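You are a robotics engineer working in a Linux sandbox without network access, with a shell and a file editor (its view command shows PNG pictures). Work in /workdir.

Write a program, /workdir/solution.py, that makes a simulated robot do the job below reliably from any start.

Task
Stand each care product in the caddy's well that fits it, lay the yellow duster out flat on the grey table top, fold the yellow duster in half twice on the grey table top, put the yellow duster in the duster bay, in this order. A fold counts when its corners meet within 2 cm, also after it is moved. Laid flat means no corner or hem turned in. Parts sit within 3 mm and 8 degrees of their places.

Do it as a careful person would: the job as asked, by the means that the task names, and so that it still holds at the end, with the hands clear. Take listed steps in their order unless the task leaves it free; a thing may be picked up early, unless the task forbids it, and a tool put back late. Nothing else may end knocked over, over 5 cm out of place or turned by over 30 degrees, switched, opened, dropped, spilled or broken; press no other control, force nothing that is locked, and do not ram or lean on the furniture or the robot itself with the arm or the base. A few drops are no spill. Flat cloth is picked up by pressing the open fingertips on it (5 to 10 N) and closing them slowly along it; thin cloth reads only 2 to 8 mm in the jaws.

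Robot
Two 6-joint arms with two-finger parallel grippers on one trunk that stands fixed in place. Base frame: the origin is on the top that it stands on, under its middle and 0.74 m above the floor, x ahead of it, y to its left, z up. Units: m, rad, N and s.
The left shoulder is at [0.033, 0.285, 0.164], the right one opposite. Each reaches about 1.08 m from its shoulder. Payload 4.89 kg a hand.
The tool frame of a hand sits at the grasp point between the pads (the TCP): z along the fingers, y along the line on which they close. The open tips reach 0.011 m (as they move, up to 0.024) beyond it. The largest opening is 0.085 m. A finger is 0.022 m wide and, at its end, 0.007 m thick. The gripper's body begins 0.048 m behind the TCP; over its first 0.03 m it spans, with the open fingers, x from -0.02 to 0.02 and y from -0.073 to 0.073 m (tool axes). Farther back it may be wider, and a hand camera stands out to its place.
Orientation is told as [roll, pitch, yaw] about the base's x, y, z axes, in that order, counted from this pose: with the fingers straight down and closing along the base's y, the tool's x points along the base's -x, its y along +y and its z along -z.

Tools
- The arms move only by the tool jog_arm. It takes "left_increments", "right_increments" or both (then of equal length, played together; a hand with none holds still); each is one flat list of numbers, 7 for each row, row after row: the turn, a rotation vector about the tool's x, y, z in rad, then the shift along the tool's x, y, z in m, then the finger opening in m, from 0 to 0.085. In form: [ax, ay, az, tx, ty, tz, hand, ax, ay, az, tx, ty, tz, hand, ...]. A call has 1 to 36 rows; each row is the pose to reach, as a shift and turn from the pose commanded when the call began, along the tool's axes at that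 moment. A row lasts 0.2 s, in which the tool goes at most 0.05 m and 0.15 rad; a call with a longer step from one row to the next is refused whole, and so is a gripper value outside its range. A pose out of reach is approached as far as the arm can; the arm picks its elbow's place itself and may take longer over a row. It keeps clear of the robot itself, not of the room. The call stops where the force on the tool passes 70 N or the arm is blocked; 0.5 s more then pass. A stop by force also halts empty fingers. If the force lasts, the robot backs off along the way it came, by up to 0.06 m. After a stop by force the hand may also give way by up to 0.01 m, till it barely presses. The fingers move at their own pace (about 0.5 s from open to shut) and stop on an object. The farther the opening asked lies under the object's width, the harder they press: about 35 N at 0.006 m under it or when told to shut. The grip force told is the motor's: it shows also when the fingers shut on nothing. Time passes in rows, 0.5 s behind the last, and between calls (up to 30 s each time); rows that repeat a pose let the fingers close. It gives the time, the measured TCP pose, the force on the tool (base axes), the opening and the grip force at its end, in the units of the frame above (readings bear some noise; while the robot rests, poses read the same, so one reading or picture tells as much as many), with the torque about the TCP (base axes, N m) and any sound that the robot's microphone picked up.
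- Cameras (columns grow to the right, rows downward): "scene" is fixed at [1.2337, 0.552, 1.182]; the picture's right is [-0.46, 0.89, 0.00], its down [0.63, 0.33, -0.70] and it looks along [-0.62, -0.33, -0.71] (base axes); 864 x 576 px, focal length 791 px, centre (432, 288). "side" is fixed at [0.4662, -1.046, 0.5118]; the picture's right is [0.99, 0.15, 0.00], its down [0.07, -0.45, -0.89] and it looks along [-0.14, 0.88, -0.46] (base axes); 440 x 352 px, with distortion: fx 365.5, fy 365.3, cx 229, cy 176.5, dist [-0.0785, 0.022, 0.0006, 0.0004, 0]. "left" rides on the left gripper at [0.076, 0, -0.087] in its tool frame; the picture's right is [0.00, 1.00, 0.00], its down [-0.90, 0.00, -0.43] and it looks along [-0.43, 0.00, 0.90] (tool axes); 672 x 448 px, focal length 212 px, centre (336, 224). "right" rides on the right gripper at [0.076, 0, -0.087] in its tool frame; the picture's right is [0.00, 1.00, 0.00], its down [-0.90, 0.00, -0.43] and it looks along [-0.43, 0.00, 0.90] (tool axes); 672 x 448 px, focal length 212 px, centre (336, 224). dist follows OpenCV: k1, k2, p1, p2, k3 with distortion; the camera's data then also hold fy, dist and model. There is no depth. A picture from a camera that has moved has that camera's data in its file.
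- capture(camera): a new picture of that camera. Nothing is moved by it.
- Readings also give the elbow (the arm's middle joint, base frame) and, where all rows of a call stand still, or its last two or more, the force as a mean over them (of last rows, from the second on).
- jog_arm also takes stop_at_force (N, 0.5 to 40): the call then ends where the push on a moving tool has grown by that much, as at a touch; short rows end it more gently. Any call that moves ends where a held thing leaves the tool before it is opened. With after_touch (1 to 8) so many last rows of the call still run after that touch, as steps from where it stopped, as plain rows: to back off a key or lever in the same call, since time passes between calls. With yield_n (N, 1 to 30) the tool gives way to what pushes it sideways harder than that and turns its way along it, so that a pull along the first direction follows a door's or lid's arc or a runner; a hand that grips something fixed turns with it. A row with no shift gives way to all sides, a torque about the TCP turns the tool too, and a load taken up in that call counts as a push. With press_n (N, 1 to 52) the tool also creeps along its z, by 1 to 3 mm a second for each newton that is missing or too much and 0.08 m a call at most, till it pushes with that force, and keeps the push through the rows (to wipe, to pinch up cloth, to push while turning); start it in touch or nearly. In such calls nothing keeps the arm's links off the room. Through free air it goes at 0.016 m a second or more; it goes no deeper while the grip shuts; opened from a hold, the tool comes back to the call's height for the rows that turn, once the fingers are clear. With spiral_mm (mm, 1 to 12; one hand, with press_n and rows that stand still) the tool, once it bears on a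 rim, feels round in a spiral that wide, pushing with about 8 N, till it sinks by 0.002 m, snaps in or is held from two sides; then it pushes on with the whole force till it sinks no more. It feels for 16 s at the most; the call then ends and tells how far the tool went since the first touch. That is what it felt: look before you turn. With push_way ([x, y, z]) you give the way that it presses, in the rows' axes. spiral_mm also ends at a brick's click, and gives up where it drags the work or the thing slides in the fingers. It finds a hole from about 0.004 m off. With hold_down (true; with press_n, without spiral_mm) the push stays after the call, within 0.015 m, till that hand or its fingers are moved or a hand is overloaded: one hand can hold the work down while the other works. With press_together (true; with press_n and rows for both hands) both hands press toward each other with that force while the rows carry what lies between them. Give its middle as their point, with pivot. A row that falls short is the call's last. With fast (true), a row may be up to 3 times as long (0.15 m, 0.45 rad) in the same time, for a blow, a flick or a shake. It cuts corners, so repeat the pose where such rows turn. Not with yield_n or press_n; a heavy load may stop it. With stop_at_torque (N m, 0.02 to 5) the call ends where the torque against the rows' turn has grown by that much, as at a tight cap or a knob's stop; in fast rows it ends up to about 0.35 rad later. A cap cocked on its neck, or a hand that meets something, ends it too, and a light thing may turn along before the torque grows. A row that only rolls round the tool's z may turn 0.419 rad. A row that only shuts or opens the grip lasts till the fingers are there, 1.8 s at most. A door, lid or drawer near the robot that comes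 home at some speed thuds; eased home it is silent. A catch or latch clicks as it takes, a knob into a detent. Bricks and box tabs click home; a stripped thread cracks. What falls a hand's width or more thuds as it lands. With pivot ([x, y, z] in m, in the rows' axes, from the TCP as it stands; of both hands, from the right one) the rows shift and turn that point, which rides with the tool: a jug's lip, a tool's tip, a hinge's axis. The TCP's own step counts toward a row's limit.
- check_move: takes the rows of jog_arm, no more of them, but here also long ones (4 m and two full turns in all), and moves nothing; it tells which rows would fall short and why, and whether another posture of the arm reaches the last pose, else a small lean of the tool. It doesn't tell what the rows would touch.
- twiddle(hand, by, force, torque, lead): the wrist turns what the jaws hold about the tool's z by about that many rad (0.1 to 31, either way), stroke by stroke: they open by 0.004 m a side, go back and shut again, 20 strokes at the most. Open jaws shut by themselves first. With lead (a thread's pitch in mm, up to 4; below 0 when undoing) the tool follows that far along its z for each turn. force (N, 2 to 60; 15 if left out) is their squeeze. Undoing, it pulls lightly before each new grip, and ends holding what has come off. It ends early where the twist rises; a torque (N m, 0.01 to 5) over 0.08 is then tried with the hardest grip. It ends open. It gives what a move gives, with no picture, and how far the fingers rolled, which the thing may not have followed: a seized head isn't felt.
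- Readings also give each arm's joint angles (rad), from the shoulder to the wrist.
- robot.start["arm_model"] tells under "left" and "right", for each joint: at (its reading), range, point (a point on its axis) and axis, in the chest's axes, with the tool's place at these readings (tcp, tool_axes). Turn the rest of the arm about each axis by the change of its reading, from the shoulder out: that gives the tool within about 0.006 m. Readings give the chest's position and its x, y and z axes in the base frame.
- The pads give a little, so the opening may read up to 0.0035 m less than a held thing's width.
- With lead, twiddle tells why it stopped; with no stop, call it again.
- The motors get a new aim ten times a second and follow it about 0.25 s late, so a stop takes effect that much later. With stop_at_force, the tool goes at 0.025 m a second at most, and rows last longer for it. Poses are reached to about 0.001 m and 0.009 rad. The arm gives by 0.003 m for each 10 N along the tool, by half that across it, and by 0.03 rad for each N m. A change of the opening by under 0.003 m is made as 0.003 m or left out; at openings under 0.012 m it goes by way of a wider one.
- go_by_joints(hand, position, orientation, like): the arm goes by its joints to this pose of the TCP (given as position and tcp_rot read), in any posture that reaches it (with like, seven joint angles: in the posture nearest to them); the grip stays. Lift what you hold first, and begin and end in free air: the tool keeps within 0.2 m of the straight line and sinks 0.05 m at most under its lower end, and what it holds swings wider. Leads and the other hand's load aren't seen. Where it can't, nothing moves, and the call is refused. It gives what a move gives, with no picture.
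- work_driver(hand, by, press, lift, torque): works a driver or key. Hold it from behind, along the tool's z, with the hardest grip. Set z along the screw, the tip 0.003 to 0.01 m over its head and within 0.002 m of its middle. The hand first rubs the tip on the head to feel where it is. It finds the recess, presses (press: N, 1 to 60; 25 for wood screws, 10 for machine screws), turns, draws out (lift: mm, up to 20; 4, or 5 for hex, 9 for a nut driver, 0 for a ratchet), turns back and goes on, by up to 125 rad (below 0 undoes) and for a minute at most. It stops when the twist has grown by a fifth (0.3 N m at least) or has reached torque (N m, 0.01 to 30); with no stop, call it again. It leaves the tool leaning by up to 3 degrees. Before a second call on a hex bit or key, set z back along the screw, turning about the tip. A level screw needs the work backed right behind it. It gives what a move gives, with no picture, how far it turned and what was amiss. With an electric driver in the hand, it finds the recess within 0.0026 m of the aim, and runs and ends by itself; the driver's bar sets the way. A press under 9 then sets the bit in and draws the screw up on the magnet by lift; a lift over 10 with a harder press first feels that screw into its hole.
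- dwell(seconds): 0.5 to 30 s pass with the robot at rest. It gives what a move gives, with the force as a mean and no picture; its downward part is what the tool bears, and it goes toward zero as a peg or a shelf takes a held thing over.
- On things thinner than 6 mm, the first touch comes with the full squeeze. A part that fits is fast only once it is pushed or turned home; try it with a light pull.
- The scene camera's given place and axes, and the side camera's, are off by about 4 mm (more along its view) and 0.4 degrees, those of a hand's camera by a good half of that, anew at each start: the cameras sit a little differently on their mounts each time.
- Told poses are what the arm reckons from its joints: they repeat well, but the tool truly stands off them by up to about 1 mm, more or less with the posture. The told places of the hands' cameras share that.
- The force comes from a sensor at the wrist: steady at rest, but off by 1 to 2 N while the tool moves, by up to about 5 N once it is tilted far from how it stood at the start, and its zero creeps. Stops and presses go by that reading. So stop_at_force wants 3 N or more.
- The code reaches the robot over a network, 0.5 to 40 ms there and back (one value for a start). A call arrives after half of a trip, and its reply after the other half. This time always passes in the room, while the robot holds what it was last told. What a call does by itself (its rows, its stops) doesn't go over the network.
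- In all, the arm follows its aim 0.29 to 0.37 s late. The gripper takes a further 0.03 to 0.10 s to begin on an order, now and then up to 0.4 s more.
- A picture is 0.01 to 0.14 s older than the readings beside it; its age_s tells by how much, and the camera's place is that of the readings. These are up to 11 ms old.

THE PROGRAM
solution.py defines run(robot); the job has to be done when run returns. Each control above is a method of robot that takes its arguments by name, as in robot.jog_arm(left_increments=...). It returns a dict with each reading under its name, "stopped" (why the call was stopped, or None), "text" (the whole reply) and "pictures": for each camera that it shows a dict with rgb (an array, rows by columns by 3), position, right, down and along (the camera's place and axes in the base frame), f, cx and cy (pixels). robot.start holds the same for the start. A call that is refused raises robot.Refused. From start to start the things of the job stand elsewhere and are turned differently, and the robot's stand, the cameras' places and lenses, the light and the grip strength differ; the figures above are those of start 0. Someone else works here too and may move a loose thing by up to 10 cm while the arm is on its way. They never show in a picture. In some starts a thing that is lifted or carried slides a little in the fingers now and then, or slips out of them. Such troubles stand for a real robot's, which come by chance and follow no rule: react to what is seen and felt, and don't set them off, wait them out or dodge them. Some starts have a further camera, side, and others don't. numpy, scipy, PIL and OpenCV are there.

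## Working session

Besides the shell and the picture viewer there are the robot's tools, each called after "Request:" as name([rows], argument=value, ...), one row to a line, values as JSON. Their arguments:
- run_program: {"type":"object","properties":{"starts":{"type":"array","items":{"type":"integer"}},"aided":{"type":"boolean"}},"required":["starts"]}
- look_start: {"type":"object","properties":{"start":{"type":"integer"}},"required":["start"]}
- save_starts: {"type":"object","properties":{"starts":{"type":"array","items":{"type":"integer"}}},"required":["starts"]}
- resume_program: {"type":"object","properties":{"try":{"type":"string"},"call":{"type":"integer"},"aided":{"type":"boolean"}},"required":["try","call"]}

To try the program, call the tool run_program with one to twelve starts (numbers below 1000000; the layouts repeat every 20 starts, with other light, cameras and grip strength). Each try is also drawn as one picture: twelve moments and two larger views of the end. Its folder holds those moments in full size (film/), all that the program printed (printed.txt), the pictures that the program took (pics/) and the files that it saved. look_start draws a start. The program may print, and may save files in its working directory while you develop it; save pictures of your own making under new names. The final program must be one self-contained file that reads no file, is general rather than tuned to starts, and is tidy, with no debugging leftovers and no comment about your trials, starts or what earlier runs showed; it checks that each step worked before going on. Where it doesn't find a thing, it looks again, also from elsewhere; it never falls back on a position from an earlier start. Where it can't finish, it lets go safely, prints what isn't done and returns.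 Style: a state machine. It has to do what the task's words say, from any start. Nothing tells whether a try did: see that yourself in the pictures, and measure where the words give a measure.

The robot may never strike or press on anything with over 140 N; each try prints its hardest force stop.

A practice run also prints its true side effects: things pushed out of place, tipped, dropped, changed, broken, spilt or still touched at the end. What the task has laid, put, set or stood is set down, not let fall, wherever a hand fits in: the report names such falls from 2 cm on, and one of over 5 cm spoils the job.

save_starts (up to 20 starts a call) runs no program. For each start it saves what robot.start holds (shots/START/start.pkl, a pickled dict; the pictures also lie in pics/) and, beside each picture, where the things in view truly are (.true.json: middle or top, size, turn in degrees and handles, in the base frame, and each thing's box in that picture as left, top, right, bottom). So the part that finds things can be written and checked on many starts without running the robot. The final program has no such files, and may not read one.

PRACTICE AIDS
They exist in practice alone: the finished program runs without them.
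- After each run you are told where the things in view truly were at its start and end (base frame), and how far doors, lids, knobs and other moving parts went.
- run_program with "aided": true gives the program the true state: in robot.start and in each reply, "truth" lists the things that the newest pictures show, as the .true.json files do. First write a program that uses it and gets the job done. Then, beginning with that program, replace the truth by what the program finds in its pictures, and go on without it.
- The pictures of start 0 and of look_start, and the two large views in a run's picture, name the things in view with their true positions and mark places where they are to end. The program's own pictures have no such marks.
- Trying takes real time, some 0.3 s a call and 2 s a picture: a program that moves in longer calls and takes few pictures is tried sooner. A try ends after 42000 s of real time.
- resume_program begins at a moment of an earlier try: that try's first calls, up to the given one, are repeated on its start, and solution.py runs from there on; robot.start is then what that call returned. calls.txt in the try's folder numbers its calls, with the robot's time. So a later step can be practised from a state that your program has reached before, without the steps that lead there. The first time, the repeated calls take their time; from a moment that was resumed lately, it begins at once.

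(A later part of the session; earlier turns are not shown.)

View /workdir/v/g.png

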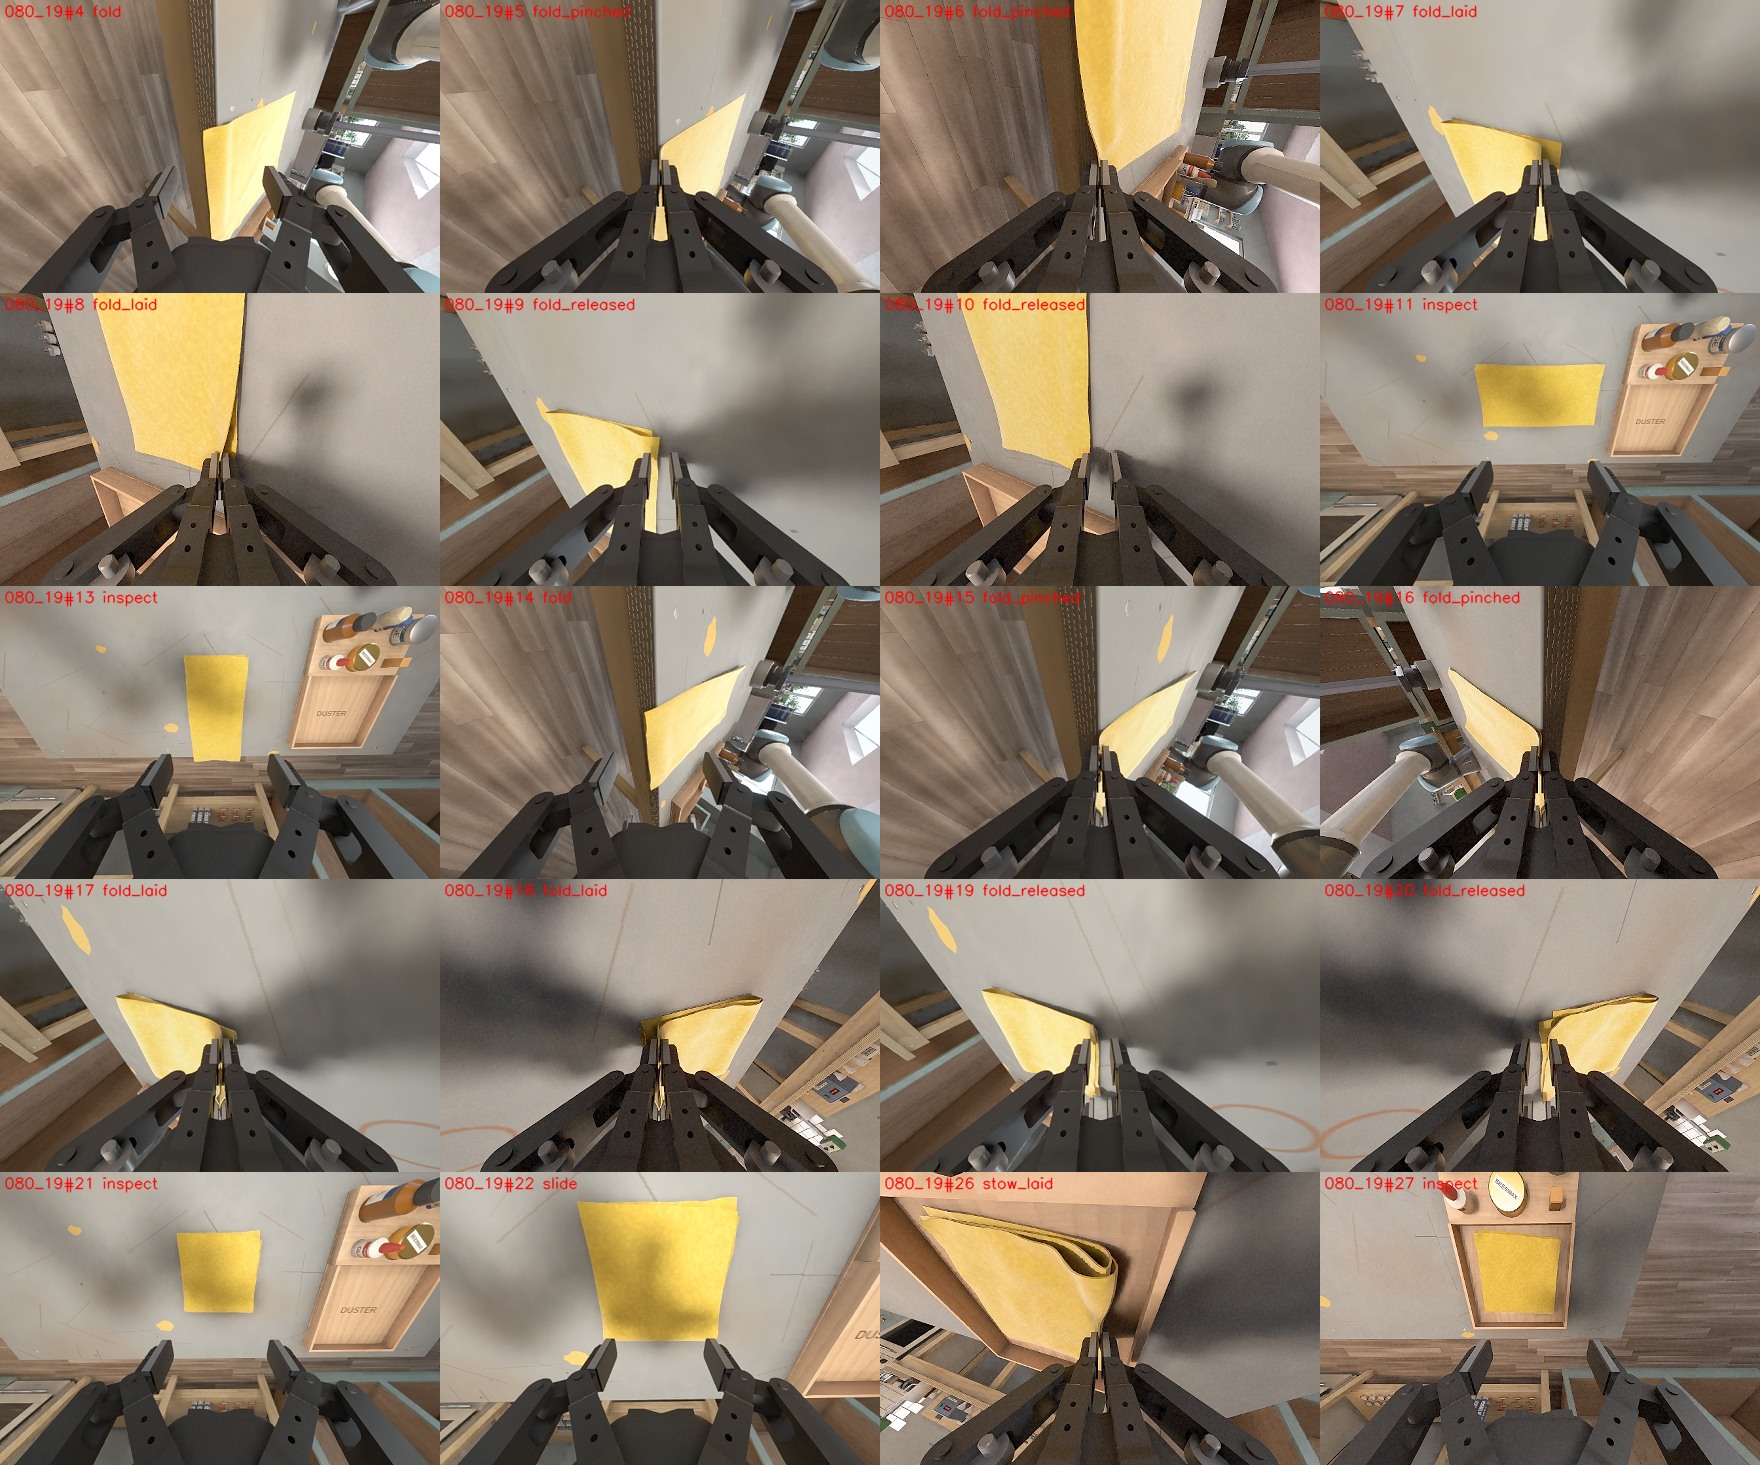

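```bash
cd /workdir && wc -l src/* && cat src/80_duster.py
```

```text
    68 src/00_head.py
   154 src/10_arms.py
   238 src/20_things.py
   198 src/30_motion.py
   102 src/40_pictures.py
   128 src/42_fit.py
   120 src/43_products.py
   149 src/44_outline.py
   121 src/50_plan.py
   290 src/55_pinch.py
   158 src/60_scene.py
   310 src/70_stock.py
   355 src/80_duster.py
    78 src/90_job.py
  2469 total
# ---------------------------------------------------------------- the steps for the duster

CLOTH_IN_JAWS = 0.0011
WIDE_SWEEP, STROKE_FORCE, TOP_LAYER_FORCE = 0.06, 6.0, 5.0
VIEW_DISTANCES = (0.48, 0.40, 0.32)


def corner_likeness(corner):
    return min(corner.lengths.min(), 0.06) + 0.2 * min(corner.lengths.max(), 0.12) - 0.15 * abs(corner.angle - math.pi / 2)


def hem_flaws(outline, a, b, heading):
    """How little the line from one corner to another looks like a whole hem with the cloth on its left.

    Corners that trailed behind when the cloth was laid towards `heading` are the likeliest true ones.
    """
    span, aside = norm(b.place - a.place), (outline.points - a.place) @ across(unit(b.place - a.place))
    if not 0.18 < span < 0.40 or aside.max() < -aside.min():
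        return np.inf
    ahead = outline.points @ heading
    less, more = sorted((ahead.max() - corner.place @ heading) / max(np.ptp(ahead), 0.01) for corner in (a, b))
    return (max(span - SIDE - 0.01, 0) / 0.005 + max(SIDE - span, 0) / 0.1 - aside.min() / 0.07
            + 0.85 * sum(abs(corner.angle - math.pi / 2) for corner in (a, b)) - 2 * more - 0.65 * less)


class DusterSteps:
    """The states that lay the duster flat, fold it and stow it."""

    def __init__(self, hands, scene):
        self.hands, self.scene, self.map = hands, scene, TableMap()
        self.outline = self.expected = self.plan = None
        self.heading, self.crease = np.zeros(2), np.zeros(2)
        self.folds, self.doubted, self.stowed = None, False, False
        self.moves = []

    @property
    def space(self):
        return Workspace(self.scene.table, self.scene.caddy)

    @property
    def pinch(self):
        """The first pinch of the plan in hand."""
        return next(iter(self.plan.values()))[0]

    def find(self):
        """Look down on the duster until all of it is in view."""
        scene = self.scene
        places = [self.space.middle if self.expected is None else self.expected]
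        places += [np.array(point) for point in ((0.36, -0.2), (0.36, 0.15), (0.40, 0.42), (0.36, -0.45))]
        distance, best = VIEW_DISTANCES[self.folds or 0], None
        for _ in range(6):
            place = places.pop(0)
            picture = scene.look_at(at_height(np.maximum(place, (0.3, -0.45)), 0.0), distance)
            outline, distance = self.map.outline(picture, scene.caddy), VIEW_DISTANCES[0]
            if outline and outline.cut < 0.01 and norm(outline.middle - place) < 0.1:
                return outline
            if outline and best is None:
                places.insert(0, outline.middle)
            elif outline or not places:
                return outline or best
            best = outline or best
        return best

    def inspect(self):
        """See how the duster lies, and choose what to do with it next."""
        self.hands.choose_parking(self.scene.things())
        outline = self.outline = self.find()
        if outline is None:
            raise Trouble("the duster was not found")
        self.expected, doubted, self.doubted = outline.middle, self.doubted, False
        if self.folds is None:
            if doubted or not self.lies_flat(outline):
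                return self.next_to_unfold(outline)
            self.scene.measure_front()
            self.folds = 0
        elif doubted or not self.folded_well(outline):
            print("The fold is not true, so the duster is opened again.")
            self.folds, self.moves = None, []
            return State.HANG
        self.stowed = self.folds == 2 and self.in_bay(outline)
        if self.stowed:
            return State.FINISH
        if not self.stands_out(outline):
            return State.SLIDE
        return State.STOW if self.folds == 2 else State.FOLD

    def lies_flat(self, outline):
        return (self.moves[-1:] == [State.SMOOTH] and outline.sides.min() > SIDE - 0.001 and outline.dent < 0.01
                and outline.area > 1.015 * SIDE ** 2 and self.scene.caddy.footprint(outline.points).min() > 0.005)

    def folded_well(self, outline):
        """Whether the outline is that of the whole, a half or a quarter whose corners meet."""
        off = np.sort(outline.sides) - SIDE / 2 * np.array([[2, 2, 2, 2], [1, 1, 2, 2], [1, 1, 1, 1]][self.folds])
        return -0.025 < off.min() and off.max() < 0.018 and outline.dent < 0.016

    def sides_to_take(self):
        """The sides by which the duster may be taken next, as their ends and the direction into the cloth."""
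        ways = [AHEAD] if not self.folds else [self.crease] if self.folds == 2 else across(np.outer((1, -1), self.crease))
        return [self.outline.side_towards(way) for way in ways]

    def stands_out(self, outline):
        """Whether a side to be taken lies far enough over the table's edge for a finger to get under it."""
        wanted = self.scene.table[1, 0] + OVERHANGS[self.folds]
        return any(np.abs(ends[:, 0] - wanted).max() < 0.014 and abs(ends[:, 0].mean() - wanted) < 0.008
                   for ends, _ in self.sides_to_take())

    def in_bay(self, outline):
        caddy = self.scene.caddy
        local = (at_height(outline.points, 0.0) - caddy.origin) @ caddy.axes
        return bool((np.abs(local[:, :2] - BAY_MIDDLE) < np.add(BAY_HALF, 0.003)).all())

    def next_to_unfold(self, outline):
        """Hang the duster by a corner, open it by both ends, then spread and smooth it until that leads no further."""
        share = outline.area / SIDE ** 2
        since = list(itertools.takewhile(lambda state: state is not State.HANG, reversed(self.moves)))
        if self.moves and not since and np.ptp(outline.points @ self.heading) > 0.3:
            return State.OPEN_OUT
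        if share > 0.86 and self.heading.any() and State.SPREAD in since[:2]:
            return State.SMOOTH
        patience = 0 if share < 0.3 else 2 if share < 0.6 else 4 if share < 0.85 else 8
        flaws = min((flaws for flaws, _, _ in self.hems()), default=np.inf)
        fit = flaws < (2.0 if self.heading.any() and since else 0.5)
        return State.SPREAD if fit and since.count(State.SPREAD) < patience else State.HANG

    def hems(self):
        """The pairs of corners that may be the ends of a hem, as (flaws, first, second), the likeliest first."""
        pairs = [(hem_flaws(self.outline, a, b, self.heading), a, b)
                 for a, b in itertools.permutations(self.outline.corners, 2)]
        return sorted((pair for pair in pairs if np.isfinite(pair[0])), key=lambda pair: pair[0])

    def hang(self):
        """Lift the duster by one corner and lay it out lengthwise, which brings out the opposite corner."""
        corners = sorted(self.outline.corners, key=lambda corner: -corner_likeness(corner))
        pinches = [Pinch.of_hem(corner.place, corner.inward, WIDE_SWEEP) for corner in corners]
        pinches += [Pinch.of_hem(point, self.outline.inward(point), WIDE_SWEEP) for point in self.outline.points[::60]]
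        if self.outline.area < 0.3 * SIDE ** 2:
            pinches = [replace(pinch, force=TOP_LAYER_FORCE) for pinch in pinches]
        tries = self.moves.count(State.HANG)
        skipped = int(tries > 2 and tries % 2 == 1)
        return self.unfold(State.HANG, [(cost + 3 * rank, ways) for rank, pinch in enumerate(pinches[skipped:])
                                        for cost, ways in self.space.hangs(pinch)])

    def open_out(self):
        """Lift the drawn-out duster by both its ends and lay it out sideways, which brings out a third corner."""
        outline = self.outline
        first = outline.points[np.argmax(outline.points @ self.heading)]
        second = outline.points[np.argmax(norm(outline.points - first))]
        axis, options = unit(second - first), []
        for twists in itertools.product((0.0, -0.45, 0.45), (0.0, -0.45, 0.45)):
            pinches = [Pinch.of_hem(point, turned(unit(outline.inward(point) + way * axis), twist), WIDE_SWEEP)
                       for point, way, twist in zip((first, second), (1, -1), twists)]
            ways = self.space.spreads(pinches, (across(axis), -across(axis)), math.sqrt(2) * SIDE, slack=True)
            options += [(cost + 4 * np.abs(twists).sum(), led) for cost, led in ways]
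        return self.unfold(State.OPEN_OUT, options)

    def corner_pinch(self, corner, along, body):
        """Pinch square to the hem beside a corner, or straight into the corner if there is no cloth for that."""
        line = corner.place + INSET * along + np.arange(-0.01, 0.04, 0.001)[:, None] * body
        pinch = Pinch.of_hem(line[np.argmax(self.outline.distance(line) < 0)], body)
        if corner.angle < 1.2 or self.outline.distance(np.linspace(line[-1], pinch.place, 3)).max() > -0.008:
            return Pinch.of_hem(corner.place, self.outline.inward(corner.place))
        return pinch

    def spread(self):
        """Lift the duster by both ends of a hem and lay it out."""
        options, rumpled = [], self.outline.area < 0.9 * SIDE ** 2
        for flaws, a, b in self.hems()[:4]:
            along = unit(b.place - a.place)
            body = across(along)
            pinches = [self.corner_pinch(a, along, body), self.corner_pinch(b, -along, body)]
            slack = rumpled or norm(b.place - a.place) < SIDE - 0.01
            ways = self.space.spreads(pinches, [body], SIDE + 0.06 * rumpled, slack)
            options += [(cost + 3 * flaws, led) for cost, led in ways]
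        return self.unfold(State.SPREAD, options)

    def unfold(self, move, options):
        self.moves.append(move)
        self.carry(options)
        self.heading = unit(self.pinch.way[-1, :2] - self.pinch.way[-2, :2])
        self.expected = self.release_hem() - 0.11 * self.heading
        return State.INSPECT

    def smooth(self):
        """Press on both ends of a hem and draw it outward: first the hem that was held, then the opposite one."""
        outline, wanted = self.outline, self.heading * (-1 if self.moves[-1] is State.SMOOTH else 1)
        self.moves.append(State.SMOOTH)
        ends, body = outline.side_towards(wanted)
        inner = ends + 0.01 * np.outer((1, -1), unit(ends[1] - ends[0]))
        lines = inner[:, None] + np.arange(-0.02, 0.1, 0.001)[:, None] * body
        points = np.array([line[np.argmax(outline.distance(line) < -0.003)] + 0.001 * body for line in lines])
        lacking = SIDE + 0.007 - np.ptp(outline.frame @ body) + ((points - ends) @ body).max()
        apart = np.clip(outline.distance(ends) * 1.5, 0.008, 0.03)
        self.approach(list(self.space.smoothings(points, -body, np.clip(1.5 * lacking + 0.02, 0.03, 0.07), apart)))
        self.hands.go({hand: moved(poses[1], 0.003 * UP) for hand, (_, poses) in self.plan.items()})
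        shares = np.clip(np.arange(-2, 7) / 6, 0, 1)[:, None]
        self.press({hand: self.hands.aim[hand] + shares * (poses[3] - poses[2])
                    for hand, (_, poses) in self.plan.items()})
        self.expected = self.withdraw() + SIDE / 2 * body
        return State.INSPECT

    def slide(self):
        """Press on the duster and slide it until the side to be taken next stands out over the table's edge."""
        hands = self.hands
        self.approach([self.space.slides(*side, self.folds) for side in self.sides_to_take()])
        height = 0.004 + 0.002 * self.folds + tip_length(SLIDE_SPAN) - TIP
        hands.go({hand: moved(poses[1], height * UP) for hand, (_, poses) in self.plan.items()}, 0.02)
        paths = {hand: hands.aim[hand] + poses[[2, 2, 2, *range(2, len(poses))]] - poses[2]
                 for hand, (_, poses) in self.plan.items()}
        self.press(hands.rows_through(paths, 0.01))
        self.crease = turned(self.crease, self.pinch.way[-1, 3])
        self.expected = self.withdraw() - (0.12, 0.0, 0.04)[self.folds] * AHEAD
        return State.INSPECT

    def fold(self):
        """Take the side that stands out over the table's edge and lay it on the opposite side."""
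        ends, inward = self.outline.side_towards(AHEAD)
        self.carry(list(self.space.fold_overs(ends, self.outline.side_towards(inward)[0][::-1])))
        self.crease = self.pinch.outward
        self.expected = self.release_end() + 0.1 * self.crease
        self.folds += 1
        return State.INSPECT

    def stow(self):
        """Draw the duster into the bay by the middle of its second fold."""
        ends, inward = self.outline.side_towards(self.crease)
        self.carry(list(self.space.stows(ends.mean(0), inward)))
        self.crease = self.scene.caddy.axes[:2, 1]
        self.expected = self.release_fold() - 0.03 * self.crease
        return State.INSPECT

    def approach(self, options):
        """Bring the hands over the duster for the best of these options, and see that it still lies there."""
        hands, things = self.hands, self.scene.things()
        plan = best_plan(hands, options, things)
        if not plan:
            self.doubted = True
            raise Trouble("the duster cannot be reached")
        hands.arrange({hand: poses[0] for hand, (_, poses) in plan.items()}, things,
                      {hand: pinch.opening for hand, (pinch, _) in plan.items()})
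        hand, (pinch, _) = next(iter(plan.items()))
        if self.changed(self.scene.see(hand), pinch.place) > 0.2:
            raise Trouble("the duster has been moved")
        self.plan = plan

    def carry(self, options):
        """Pinch up the duster and take it along the way of the best of these options."""
        self.approach(options)
        hands, plan, self.doubted = self.hands, self.plan, True
        self.sweep()
        if not all(map(self.holds, plan)):
            raise Trouble("the duster was not pinched")
        hands.go({hand: poses[3:LIFTED] for hand, (_, poses) in plan.items()}, 0.04)
        if not all(map(self.holds, plan)):
            raise Trouble("the duster has slipped")
        self.lay(self.draw_taut())
        self.doubted = False

    def draw_taut(self):
        """Part the hands as far as planned or until the cloth is taut; gives what each lacks of the plan."""
        hands, plan = self.hands, self.plan
        lacking = {hand: np.zeros(3) for hand in plan}
        if len(plan) == 2:
            now, then = (plan["left"][1][index, :3] - plan["right"][1][index, :3] for index in (LIFTED - 1, LIFTED))
            half = np.array([1, -1])[:, None] * (then - now) / 2
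            goals = {hand: moved(hands.aim[hand], shift) for hand, shift in zip(HANDS, half)}
            if norm(then - now) > 0.002 and hands.move(goals, 0.003, stop_at_force=4):
                lacking = {hand: (goals[hand] - hands.aim[hand])[:3] + 0.003 * unit(shift)
                           for hand, shift in zip(HANDS, half)}
        return lacking

    def lay(self, lacking):
        self.hands.go({hand: moved(poses[LIFTED:], -lacking[hand]) for hand, (_, poses) in self.plan.items()}, 0.028)
        if not all(map(self.holds, self.plan)):
            raise Trouble("the duster has slipped")

    def changed(self, picture, place):
        """The share of the table around a place where the cloth no longer lies as its outline says."""
        points = place + spread_out(*2 * [np.arange(-0.09, 0.091, 0.01)])[:, :2]
        yellow, seen = self.map.yellow(picture, self.scene.caddy, points)
        outside = self.outline.distance(points)
        clear = seen & (np.abs(outside) > 0.008) & (points[:, 0] < self.scene.table[1, 0] - 0.005)
        return (yellow != (outside < 0))[clear].sum() / max(clear.sum(), 1)

    def holds(self, hand):
        return self.hands.width(hand) > CLOTH_IN_JAWS

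    def press(self, rows, openings=None, force=None):
        """Play rows with the fingertips pressing down, if both hands can push that way, else along the fingers."""
        ways = np.array([-UP @ tool_axes(poses[0]) for poses in rows.values()])
        options = {"push_way": ways[0].tolist()} if ways[0, 2] < 0.999 and np.ptp(ways, axis=0).max() < 0.05 else {}
        stopped = self.hands.play(rows, openings, press_n=force or self.pinch.force, **options)
        if stopped:
            raise Trouble(stopped)

    def sweep(self):
        """Close the fingers slowly: on the table with their tips pressing down, beyond its edge freely."""
        rows, openings = {}, {}
        for hand, (pinch, poses) in self.plan.items():
            rows[hand], openings[hand] = pinch.sweep(poses)
        self.hands.go({hand: rows[hand][0] for hand in rows}, 0.03)
        if not isinstance(self.pinch, EdgeGrip):
            self.press(rows, openings)
        elif self.hands.play(rows, openings):
            raise Trouble("the fingers have met the table's edge")

    def release_hem(self):
        """Tuck the held hem's flap forward, and stroke the gathered cloth out flat as the fingers open."""
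        hands, outward = self.hands, {hand: pinch.outward for hand, (pinch, _) in self.plan.items()}
        hands.go({hand: moved(hands.aim[hand], (*-0.016 * outward[hand], -0.013)) for hand in outward}, 0.01)
        shares, common = np.array([0, 0, 0.25, 0.5, 0.75, 1]), np.mean(list(outward.values()), 0)
        self.press({hand: [moved(hands.aim[hand], share * (0.016 * way + 0.006 * common)) for share in shares]
                    for hand, way in outward.items()}, force=STROKE_FORCE)
        rows, openings = {}, {}
        for hand, way in outward.items():
            openings[hand] = np.clip(np.arange(-1, 11) / 8, 0, 1) * (self.plan[hand][0].opening + 0.002)
            rows[hand] = [moved(hands.aim[hand], (*opening / 2 * way, tip_length(opening) - TIP))
                          for opening in openings[hand]]
        self.press(rows, openings, STROKE_FORCE)
        return self.withdraw()

    def release_fold(self):
        hands = self.hands
        openings = (0.01, 0.015, 0.02, 0.02)
        hands.play({hand: [hands.aim[hand]] * len(openings) for hand in self.plan}, dict.fromkeys(self.plan, openings))
        return self.withdraw()

    def release_end(self):
        """Open, and move on so that the rear fingers tip the cloth's end over."""
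        hands, shifts = self.hands, np.outer((0, 0, 0, 0.01, 0.02, 0.03), -self.crease)
        hands.play({hand: [moved(hands.aim[hand], shift) for shift in shifts] for hand in self.plan},
                   dict.fromkeys(self.plan, LET_GO))
        return self.withdraw()

    def withdraw(self):
        """Draw the open hands back along their fingers; gives the point between them."""
        hands, aims = self.hands, {hand: self.hands.aim[hand] for hand in self.plan}
        self.plan = None
        hands.go({hand: backed(aim, 0.08) for hand, aim in aims.items()}, 0.03)
        return np.mean(list(aims.values()), 0)[:2]

    def recover(self):
        """After trouble: set down cloth that is still held, let go and rise."""
        hands = self.hands
        if self.plan:
            held = [hand for hand in self.plan if self.holds(hand) and hands.aim[hand][2] > TIP + 0.02]
            if held:
                clear = min(self.scene.caddy.footprint(hands.aim[hand]) for hand in held) > 0.06
                hands.move({hand: moved(hands.aim[hand], z=TIP + 0.01 + (0.0 if clear else WALL_TOP)) for hand in held})
            hands.grip({hand: pinch.opening for hand, (pinch, _) in self.plan.items()})
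            self.heading = np.zeros(2)
        self.plan = None
        hands.rise(0.14)
        return State.INSPECT
```

```bash
cd /workdir && cat src/90_job.py && cat exp/dev.py exp/res.py exp/x22.py && cat build.sh
```

```text
# ---------------------------------------------------------------- the job


class State(Enum):
    SURVEY = auto()
    SEARCH = auto()
    CHOOSE = auto()
    PICK = auto()
    CARRY = auto()
    INSERT = auto()
    SET_DOWN = auto()
    CHECK_WELLS = auto()
    RECOVER_PRODUCT = auto()
    INSPECT = auto()
    HANG = auto()
    OPEN_OUT = auto()
    SPREAD = auto()
    SMOOTH = auto()
    SLIDE = auto()
    FOLD = auto()
    STOW = auto()
    RECOVER_DUSTER = auto()
    FINISH = auto()


class Job:
    """Runs the states; each one checks its own step and names the next."""

    VISITS = {State.SURVEY: 3, State.INSPECT: 70, State.RECOVER_PRODUCT: 25, State.RECOVER_DUSTER: 20}

    def __init__(self, robot):
        self.hands = Hands(robot)
        self.scene = Scene(self.hands)
        products = self.products = ProductSteps(self.hands, self.scene)
        duster = self.duster = DusterSteps(self.hands, self.scene)
        self.product_steps = {
            State.SURVEY: products.survey, State.SEARCH: products.search, State.CHOOSE: products.choose,
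            State.PICK: products.pick, State.CARRY: products.carry, State.INSERT: products.insert,
            State.SET_DOWN: products.set_down, State.CHECK_WELLS: products.check_wells,
            State.RECOVER_PRODUCT: products.recover}
        self.duster_steps = {
            State.INSPECT: duster.inspect, State.HANG: duster.hang, State.OPEN_OUT: duster.open_out,
            State.SPREAD: duster.spread, State.SMOOTH: duster.smooth, State.SLIDE: duster.slide,
            State.FOLD: duster.fold, State.STOW: duster.stow, State.RECOVER_DUSTER: duster.recover}

    def step(self, state):
        try:
            return {**self.product_steps, **self.duster_steps}[state]()
        except Trouble as trouble:
            print(f"{state.name.lower()}: {trouble}")
            return State.RECOVER_PRODUCT if state in self.product_steps else State.RECOVER_DUSTER

    def run(self):
        state, visits = State.SURVEY, Counter()
        while state is not State.FINISH and visits[state] < self.VISITS.get(state, 80):
            visits[state] += 1
            state = self.step(state)
        self.finish()

    def finish(self):
        """Leave the hands empty and clear, and say what is not done."""
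        hands, scene = self.hands, self.scene
        try:
            if self.products.grip:
                self.products.release_crooked(self.products.transfer.hand)
                hands.load = dict.fromkeys(HANDS)
            self.duster.recover()
            hands.arrange({}, scene.things())
        except Trouble as trouble:
            print(f"finish: {trouble}")
        undone = [f"the {kind.name} is not in its well" for kind in KINDS if kind not in scene.seated]
        if not self.duster.stowed:
            undone.append("the duster is not " + ("in its bay" if self.duster.folds == 2 else "folded and in its bay"))
        print("Not done: " + "; ".join(undone) if undone else "Done.")


def run(robot):
    Job(robot).run()


# ======== development wrapper
import pickle, os, re, traceback
LOGF=open('log.txt','a'); TRUTH={}; D=dict(n=0,state='start',tag='',t=0.0,calls=0)
START=int((re.findall(r'start(\d+)',os.getcwd()) or [0])[-1])
def fmt(x):
    if isinstance(x,(np.ndarray,float,np.floating)): return str(np.round(x,4).tolist())
    if isinstance(x,Product): return '%s@%s y%.2f t%.2f'%(x.kind.name,fmt(x.origin),x.yaw,x.tilt)
    if isinstance(x,Kind): return x.name
    if isinstance(x,(list,tuple)): return '['+', '.join(map(fmt,x))+']'
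    return str(x)
def log(*a): LOGF.write('[%.1f c%d] '%(D['t'],D['calls'])+' '.join(map(fmt,a))+'\n'); LOGF.flush()
def print(*a): log('PRINT',*a); __import__('builtins').print(*a)
NAMES={'beeswax tin':'beeswax tin','paint pot':'touch-up paint pot','filler stick':'wax filler stick','scratch pen':'scratch pen','glue bottle':'glue bottle','oil bottle':'oak oil bottle','wax brush':'wax brush'}
_call=Hands.call
def call(H,name,**a):
    r=_call(H,name,**a); D['t']=H.reading['time']; D['calls']+=1
    for t in r.get('truth') or []: TRUTH[t['name']]=t
    if name=='capture':
        cam=a['camera']; p=dict(r['pictures'][cam]); D['n']+=1; tag=(D['state']+('_'+D['tag'] if D['tag'] else '')).replace(' ','_')
        arms=joined(*(whole(H.arm[h].body(H.pose(h),min(max(H.width(h),0),OPEN))) for h in HANDS))
        p.update(cam=cam,tag=tag,truth=dict(TRUTH),poses={h:H.pose(h) for h in HANDS},widths={h:H.width(h) for h in HANDS},time=D['t'],arms=arms,mount=JOB.scene.mounts.get(cam),marks=None)
        p['png']=cv2.imencode('.png',p.pop('rgb')[:,:,::-1])[1]
        pickle.dump(p,open('cap_%03d_%s.pkl'%(D['n'],tag),'wb')); log('  cap',D['n'],cam,tag)
    elif name=='jog_arm':
        hs=[h for h in HANDS if h+'_increments' in a]; o={k:v for k,v in a.items() if 'increments' not in k}
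        log('  jog',len(a[hs[0]+'_increments'])//7,o or '',r['stopped'] or '',*[x for h in hs for x in (h[0],H.pose(h),'w',float(H.width(h)),'F',np.round(H.reading[h+'_wrist_force'],1))])
    return r
Hands.call=call
def snap(cam,tag):
    D['tag']=tag; JOB.hands.call('capture',camera=cam); D['tag']=''
def traced_fn(owner,name,show):
    f=getattr(owner,name) if owner else globals()[name]
    def g(*a,**k):
        t=time.process_time(); r=f(*a,**k); s=show(r,*a)
        if s is not None: log(' ',name,'%.1fs'%(time.process_time()-t),*s)
        return r
    setattr(owner,name,g) if owner else globals().__setitem__(name,g)
def truth_of(kind):
    t=TRUTH.get(NAMES[kind.name]); return t and (t['centre'],t['foot_top_z'],t['tilt'])
traced_fn(Scene,'note',lambda r,s,p:(p,'true',truth_of(p.kind)))
traced_fn(Scene,'forget',lambda r,s,k:None)
traced_fn(Scene,'find',lambda r,s,*a:(a[1:],'missing',s.missing))
traced_fn(Scene,'refit_caddy',lambda r,s,*a:(r,s.caddy.origin,s.caddy.yaw))
traced_fn(None,'calibrate',lambda r,*a:(r[0].origin,r[1]*1000,r[2]))
traced_fn(None,'find_table',lambda r,*a:(r,))
traced_fn(None,'fit_held',lambda r,*a:(r[0],r[1],'true',truth_of(r[1].kind)))
traced_fn(None,'plan_transfer',lambda r,*a:(a[1].kind,r and (r.cost,r.hand,r.lean,r.pick,r.place)))
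traced_fn(ProductSteps,'locate',lambda r,s,p,*a:(p,'->',r))
traced_fn(Scene,'review',lambda r,s,*a:('missing',s.missing) if s.missing else None)
traced_fn(None,'best_plan',lambda r,*a:(r and [(h,p.place,p.inward,p.lean,q[2],q[-1]) for h,(p,q) in r.items()],))
traced_fn(Scene,'measure_front',lambda r,s:(float(s.table[1,0]),))
traced_fn(DusterSteps,'changed',lambda r,*a:(float(r),))
traced_fn(DusterSteps,'draw_taut',lambda r,s:(list(r.values()),) if len(r)>1 else None)
traced_fn(DusterSteps,'lies_flat',lambda r,*a:(r,))
def show_outline(o,*a):
    d=TRUTH.get('yellow duster',{})
    if not o: return (None,)
    c=np.array(d.get('own_corners',np.zeros((4,3))))
    return ('area %.3f cut %.2f'%(o.area/SIDE**2,o.cut),'sides',(o.sides*1000).round(),'dent',round(o.dent*1000),'corners',[(k.place.round(3),round(math.degrees(k.angle))) for k in o.corners],'TRUE',d.get('lies_open'),d.get('top_z'),c,'pairs',(np.sort(norm(c[:,None]-c)[np.triu_indices(4,1)])*1000).round())
traced_fn(DusterSteps,'find',show_outline)
traced_fn(DusterSteps,'next_to_unfold',lambda r,s,*a:(r.name,[float(h[0]) for h in s.hems()[:3]]))
_fw=DusterSteps.folded_well
def true_gap(folds):
    c=corners(); d=np.sort(norm(c[:,None]-c)[np.triu_indices(4,1)]); return 0 if not folds else d[1] if folds==1 else d[-1]
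def folded_well(s,o):
    r=_fw(s,o); c=corners(); gap=true_gap(s.folds)
    log('FOLDED?',s.folds,r,'gap',round(gap*1000),'sides',(o.sides*1000).round(),'dent',round(o.dent*1000),'top',TRUTH['yellow duster'].get('top_z'),(c*1000).round().astype(int).tolist())
    return gap<.045 if os.path.exists('/workdir/exp/TRUST_TRUTH') else r
DusterSteps.folded_well=folded_well
_step=Job.step
def step(job,state):
    D['state']=state.name.lower(); log('STATE',state.name)
    try: return _step(job,state)
    except Exception:
        log('CRASH',traceback.format_exc()); D['crashes']=D.get('crashes',0)+1
        if D['crashes']>3: return State.FINISH
        return State.RECOVER_PRODUCT if state in job.product_steps else State.RECOVER_DUSTER
Job.step=step
def corners(): return np.array(TRUTH['yellow duster']['own_corners'])
def report(s,tag,c0=None):
    c=corners()
    log('RESULT',D['state'],s.folds,tag,'w',[round(s.hands.width(h)*1000,1) for h in s.plan or ()],((c-(0 if c0 is None else c0))*1000).round().astype(int).tolist())
_lay=DusterSteps.lay; _sweep=DusterSteps.sweep; _withdraw=DusterSteps.withdraw
def sweep(s):
    c0=corners(); _sweep(s)
    if D['state'] in ('fold','stow'):
        for h in s.plan: snap(h,'pinched')
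        report(s,'pinched',c0)
def lay(s,lacking):
    _lay(s,lacking)
    if D['state'] in ('fold','stow'):
        for h in s.plan: snap(h,'laid')
        report(s,'laid')
def withdraw(s):
    if D['state'] in ('fold',):
        for h in s.plan: snap(h,'released')
        report(s,'released')
    return _withdraw(s)
DusterSteps.lay=lay; DusterSteps.sweep=sweep; DusterSteps.withdraw=withdraw
def run(robot):
    global JOB
    for t in robot.start.get('truth') or []: TRUTH[t['name']]=t
    JOB=Job(robot); JOB.run(); D['state']='end'; snap('scene','')
# resume harness: SRC names the run that tells caddy, table and mounts
import glob
class Wrapped:
    def __init__(s,robot):
        s.r=robot; s.Refused=robot.Refused; s.start=dict(robot.start)
        o=pickle.load(open('/workdir/shots/%d/start.pkl'%(START%20),'rb'))
        for key in o:
            if key not in s.start: s.start[key]=o[key]
    def __getattr__(s,n): return getattr(s.r,n)
def restore(robot,src,folds=0,crease=None,expected=None):
    global JOB
    JOB=Job(Wrapped(robot)); sc=JOB.scene; L=open('/workdir/runs/%s/log.txt'%src).read().splitlines()
    t=[l for l in L if ' find_table ' in l][-1]; sc.table=np.array(eval(t[t.index('[['):]))
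    t=[l for l in L if 'refit_caddy' in l][-1].split('s ',1)[1].split(' ',1)[1]; sc.caddy=Caddy(np.array(eval(t[:t.index(']')+1])),float(t.split()[-1]))
    for f in sorted(glob.glob('/workdir/runs/%s/cap_*.pkl'%src))[20:60]:
        c=pickle.load(open(f,'rb'))
        if c['cam'] in HANDS: sc.mounts[c['cam']]=c['mount']
    sc.seated=list(KINDS); d=JOB.duster; d.folds=folds; d.crease=None if crease is None else np.array(crease,float); d.expected=expected
    D['t']=JOB.hands.reading['time']; log('RESTORED',sc.caddy.origin,sc.caddy.yaw,sc.table,sc.mounts)
    return JOB
def go_on(state,until=99):
    for _ in range(until):
        if state is State.FINISH: break
        state=JOB.step(state)
    return state
def side(tag):
    for cam in ('scene','side'):
        try: snap(cam,tag)
        except Trouble: D['tag']=''
def variant():
    q=open('/workdir/exp/queue.txt').read().split('\n'); open('/workdir/exp/queue.txt','w').write('\n'.join(q[1:])); log('VARIANT',q[0]); return eval('dict(%s)'%q[0])
def run(robot):
    global V
    V=variant(); globals().update({k:v for k,v in V.items() if k.isupper()})
    restore(robot,'062_start%d'%START,None,(0,0),np.array([.375,0.])); s=JOB.duster; s.moves=[State.SMOOTH]
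    st=State.INSPECT
    for _ in range(V.get('steps',17)):
        if st in (State.HANG,State.FINISH): break
        st=JOB.step(st)
    side('end')
#!/bin/bash
cat src/[0-9]*.py "$@" > solution.py; python3 -m py_compile solution.py
```

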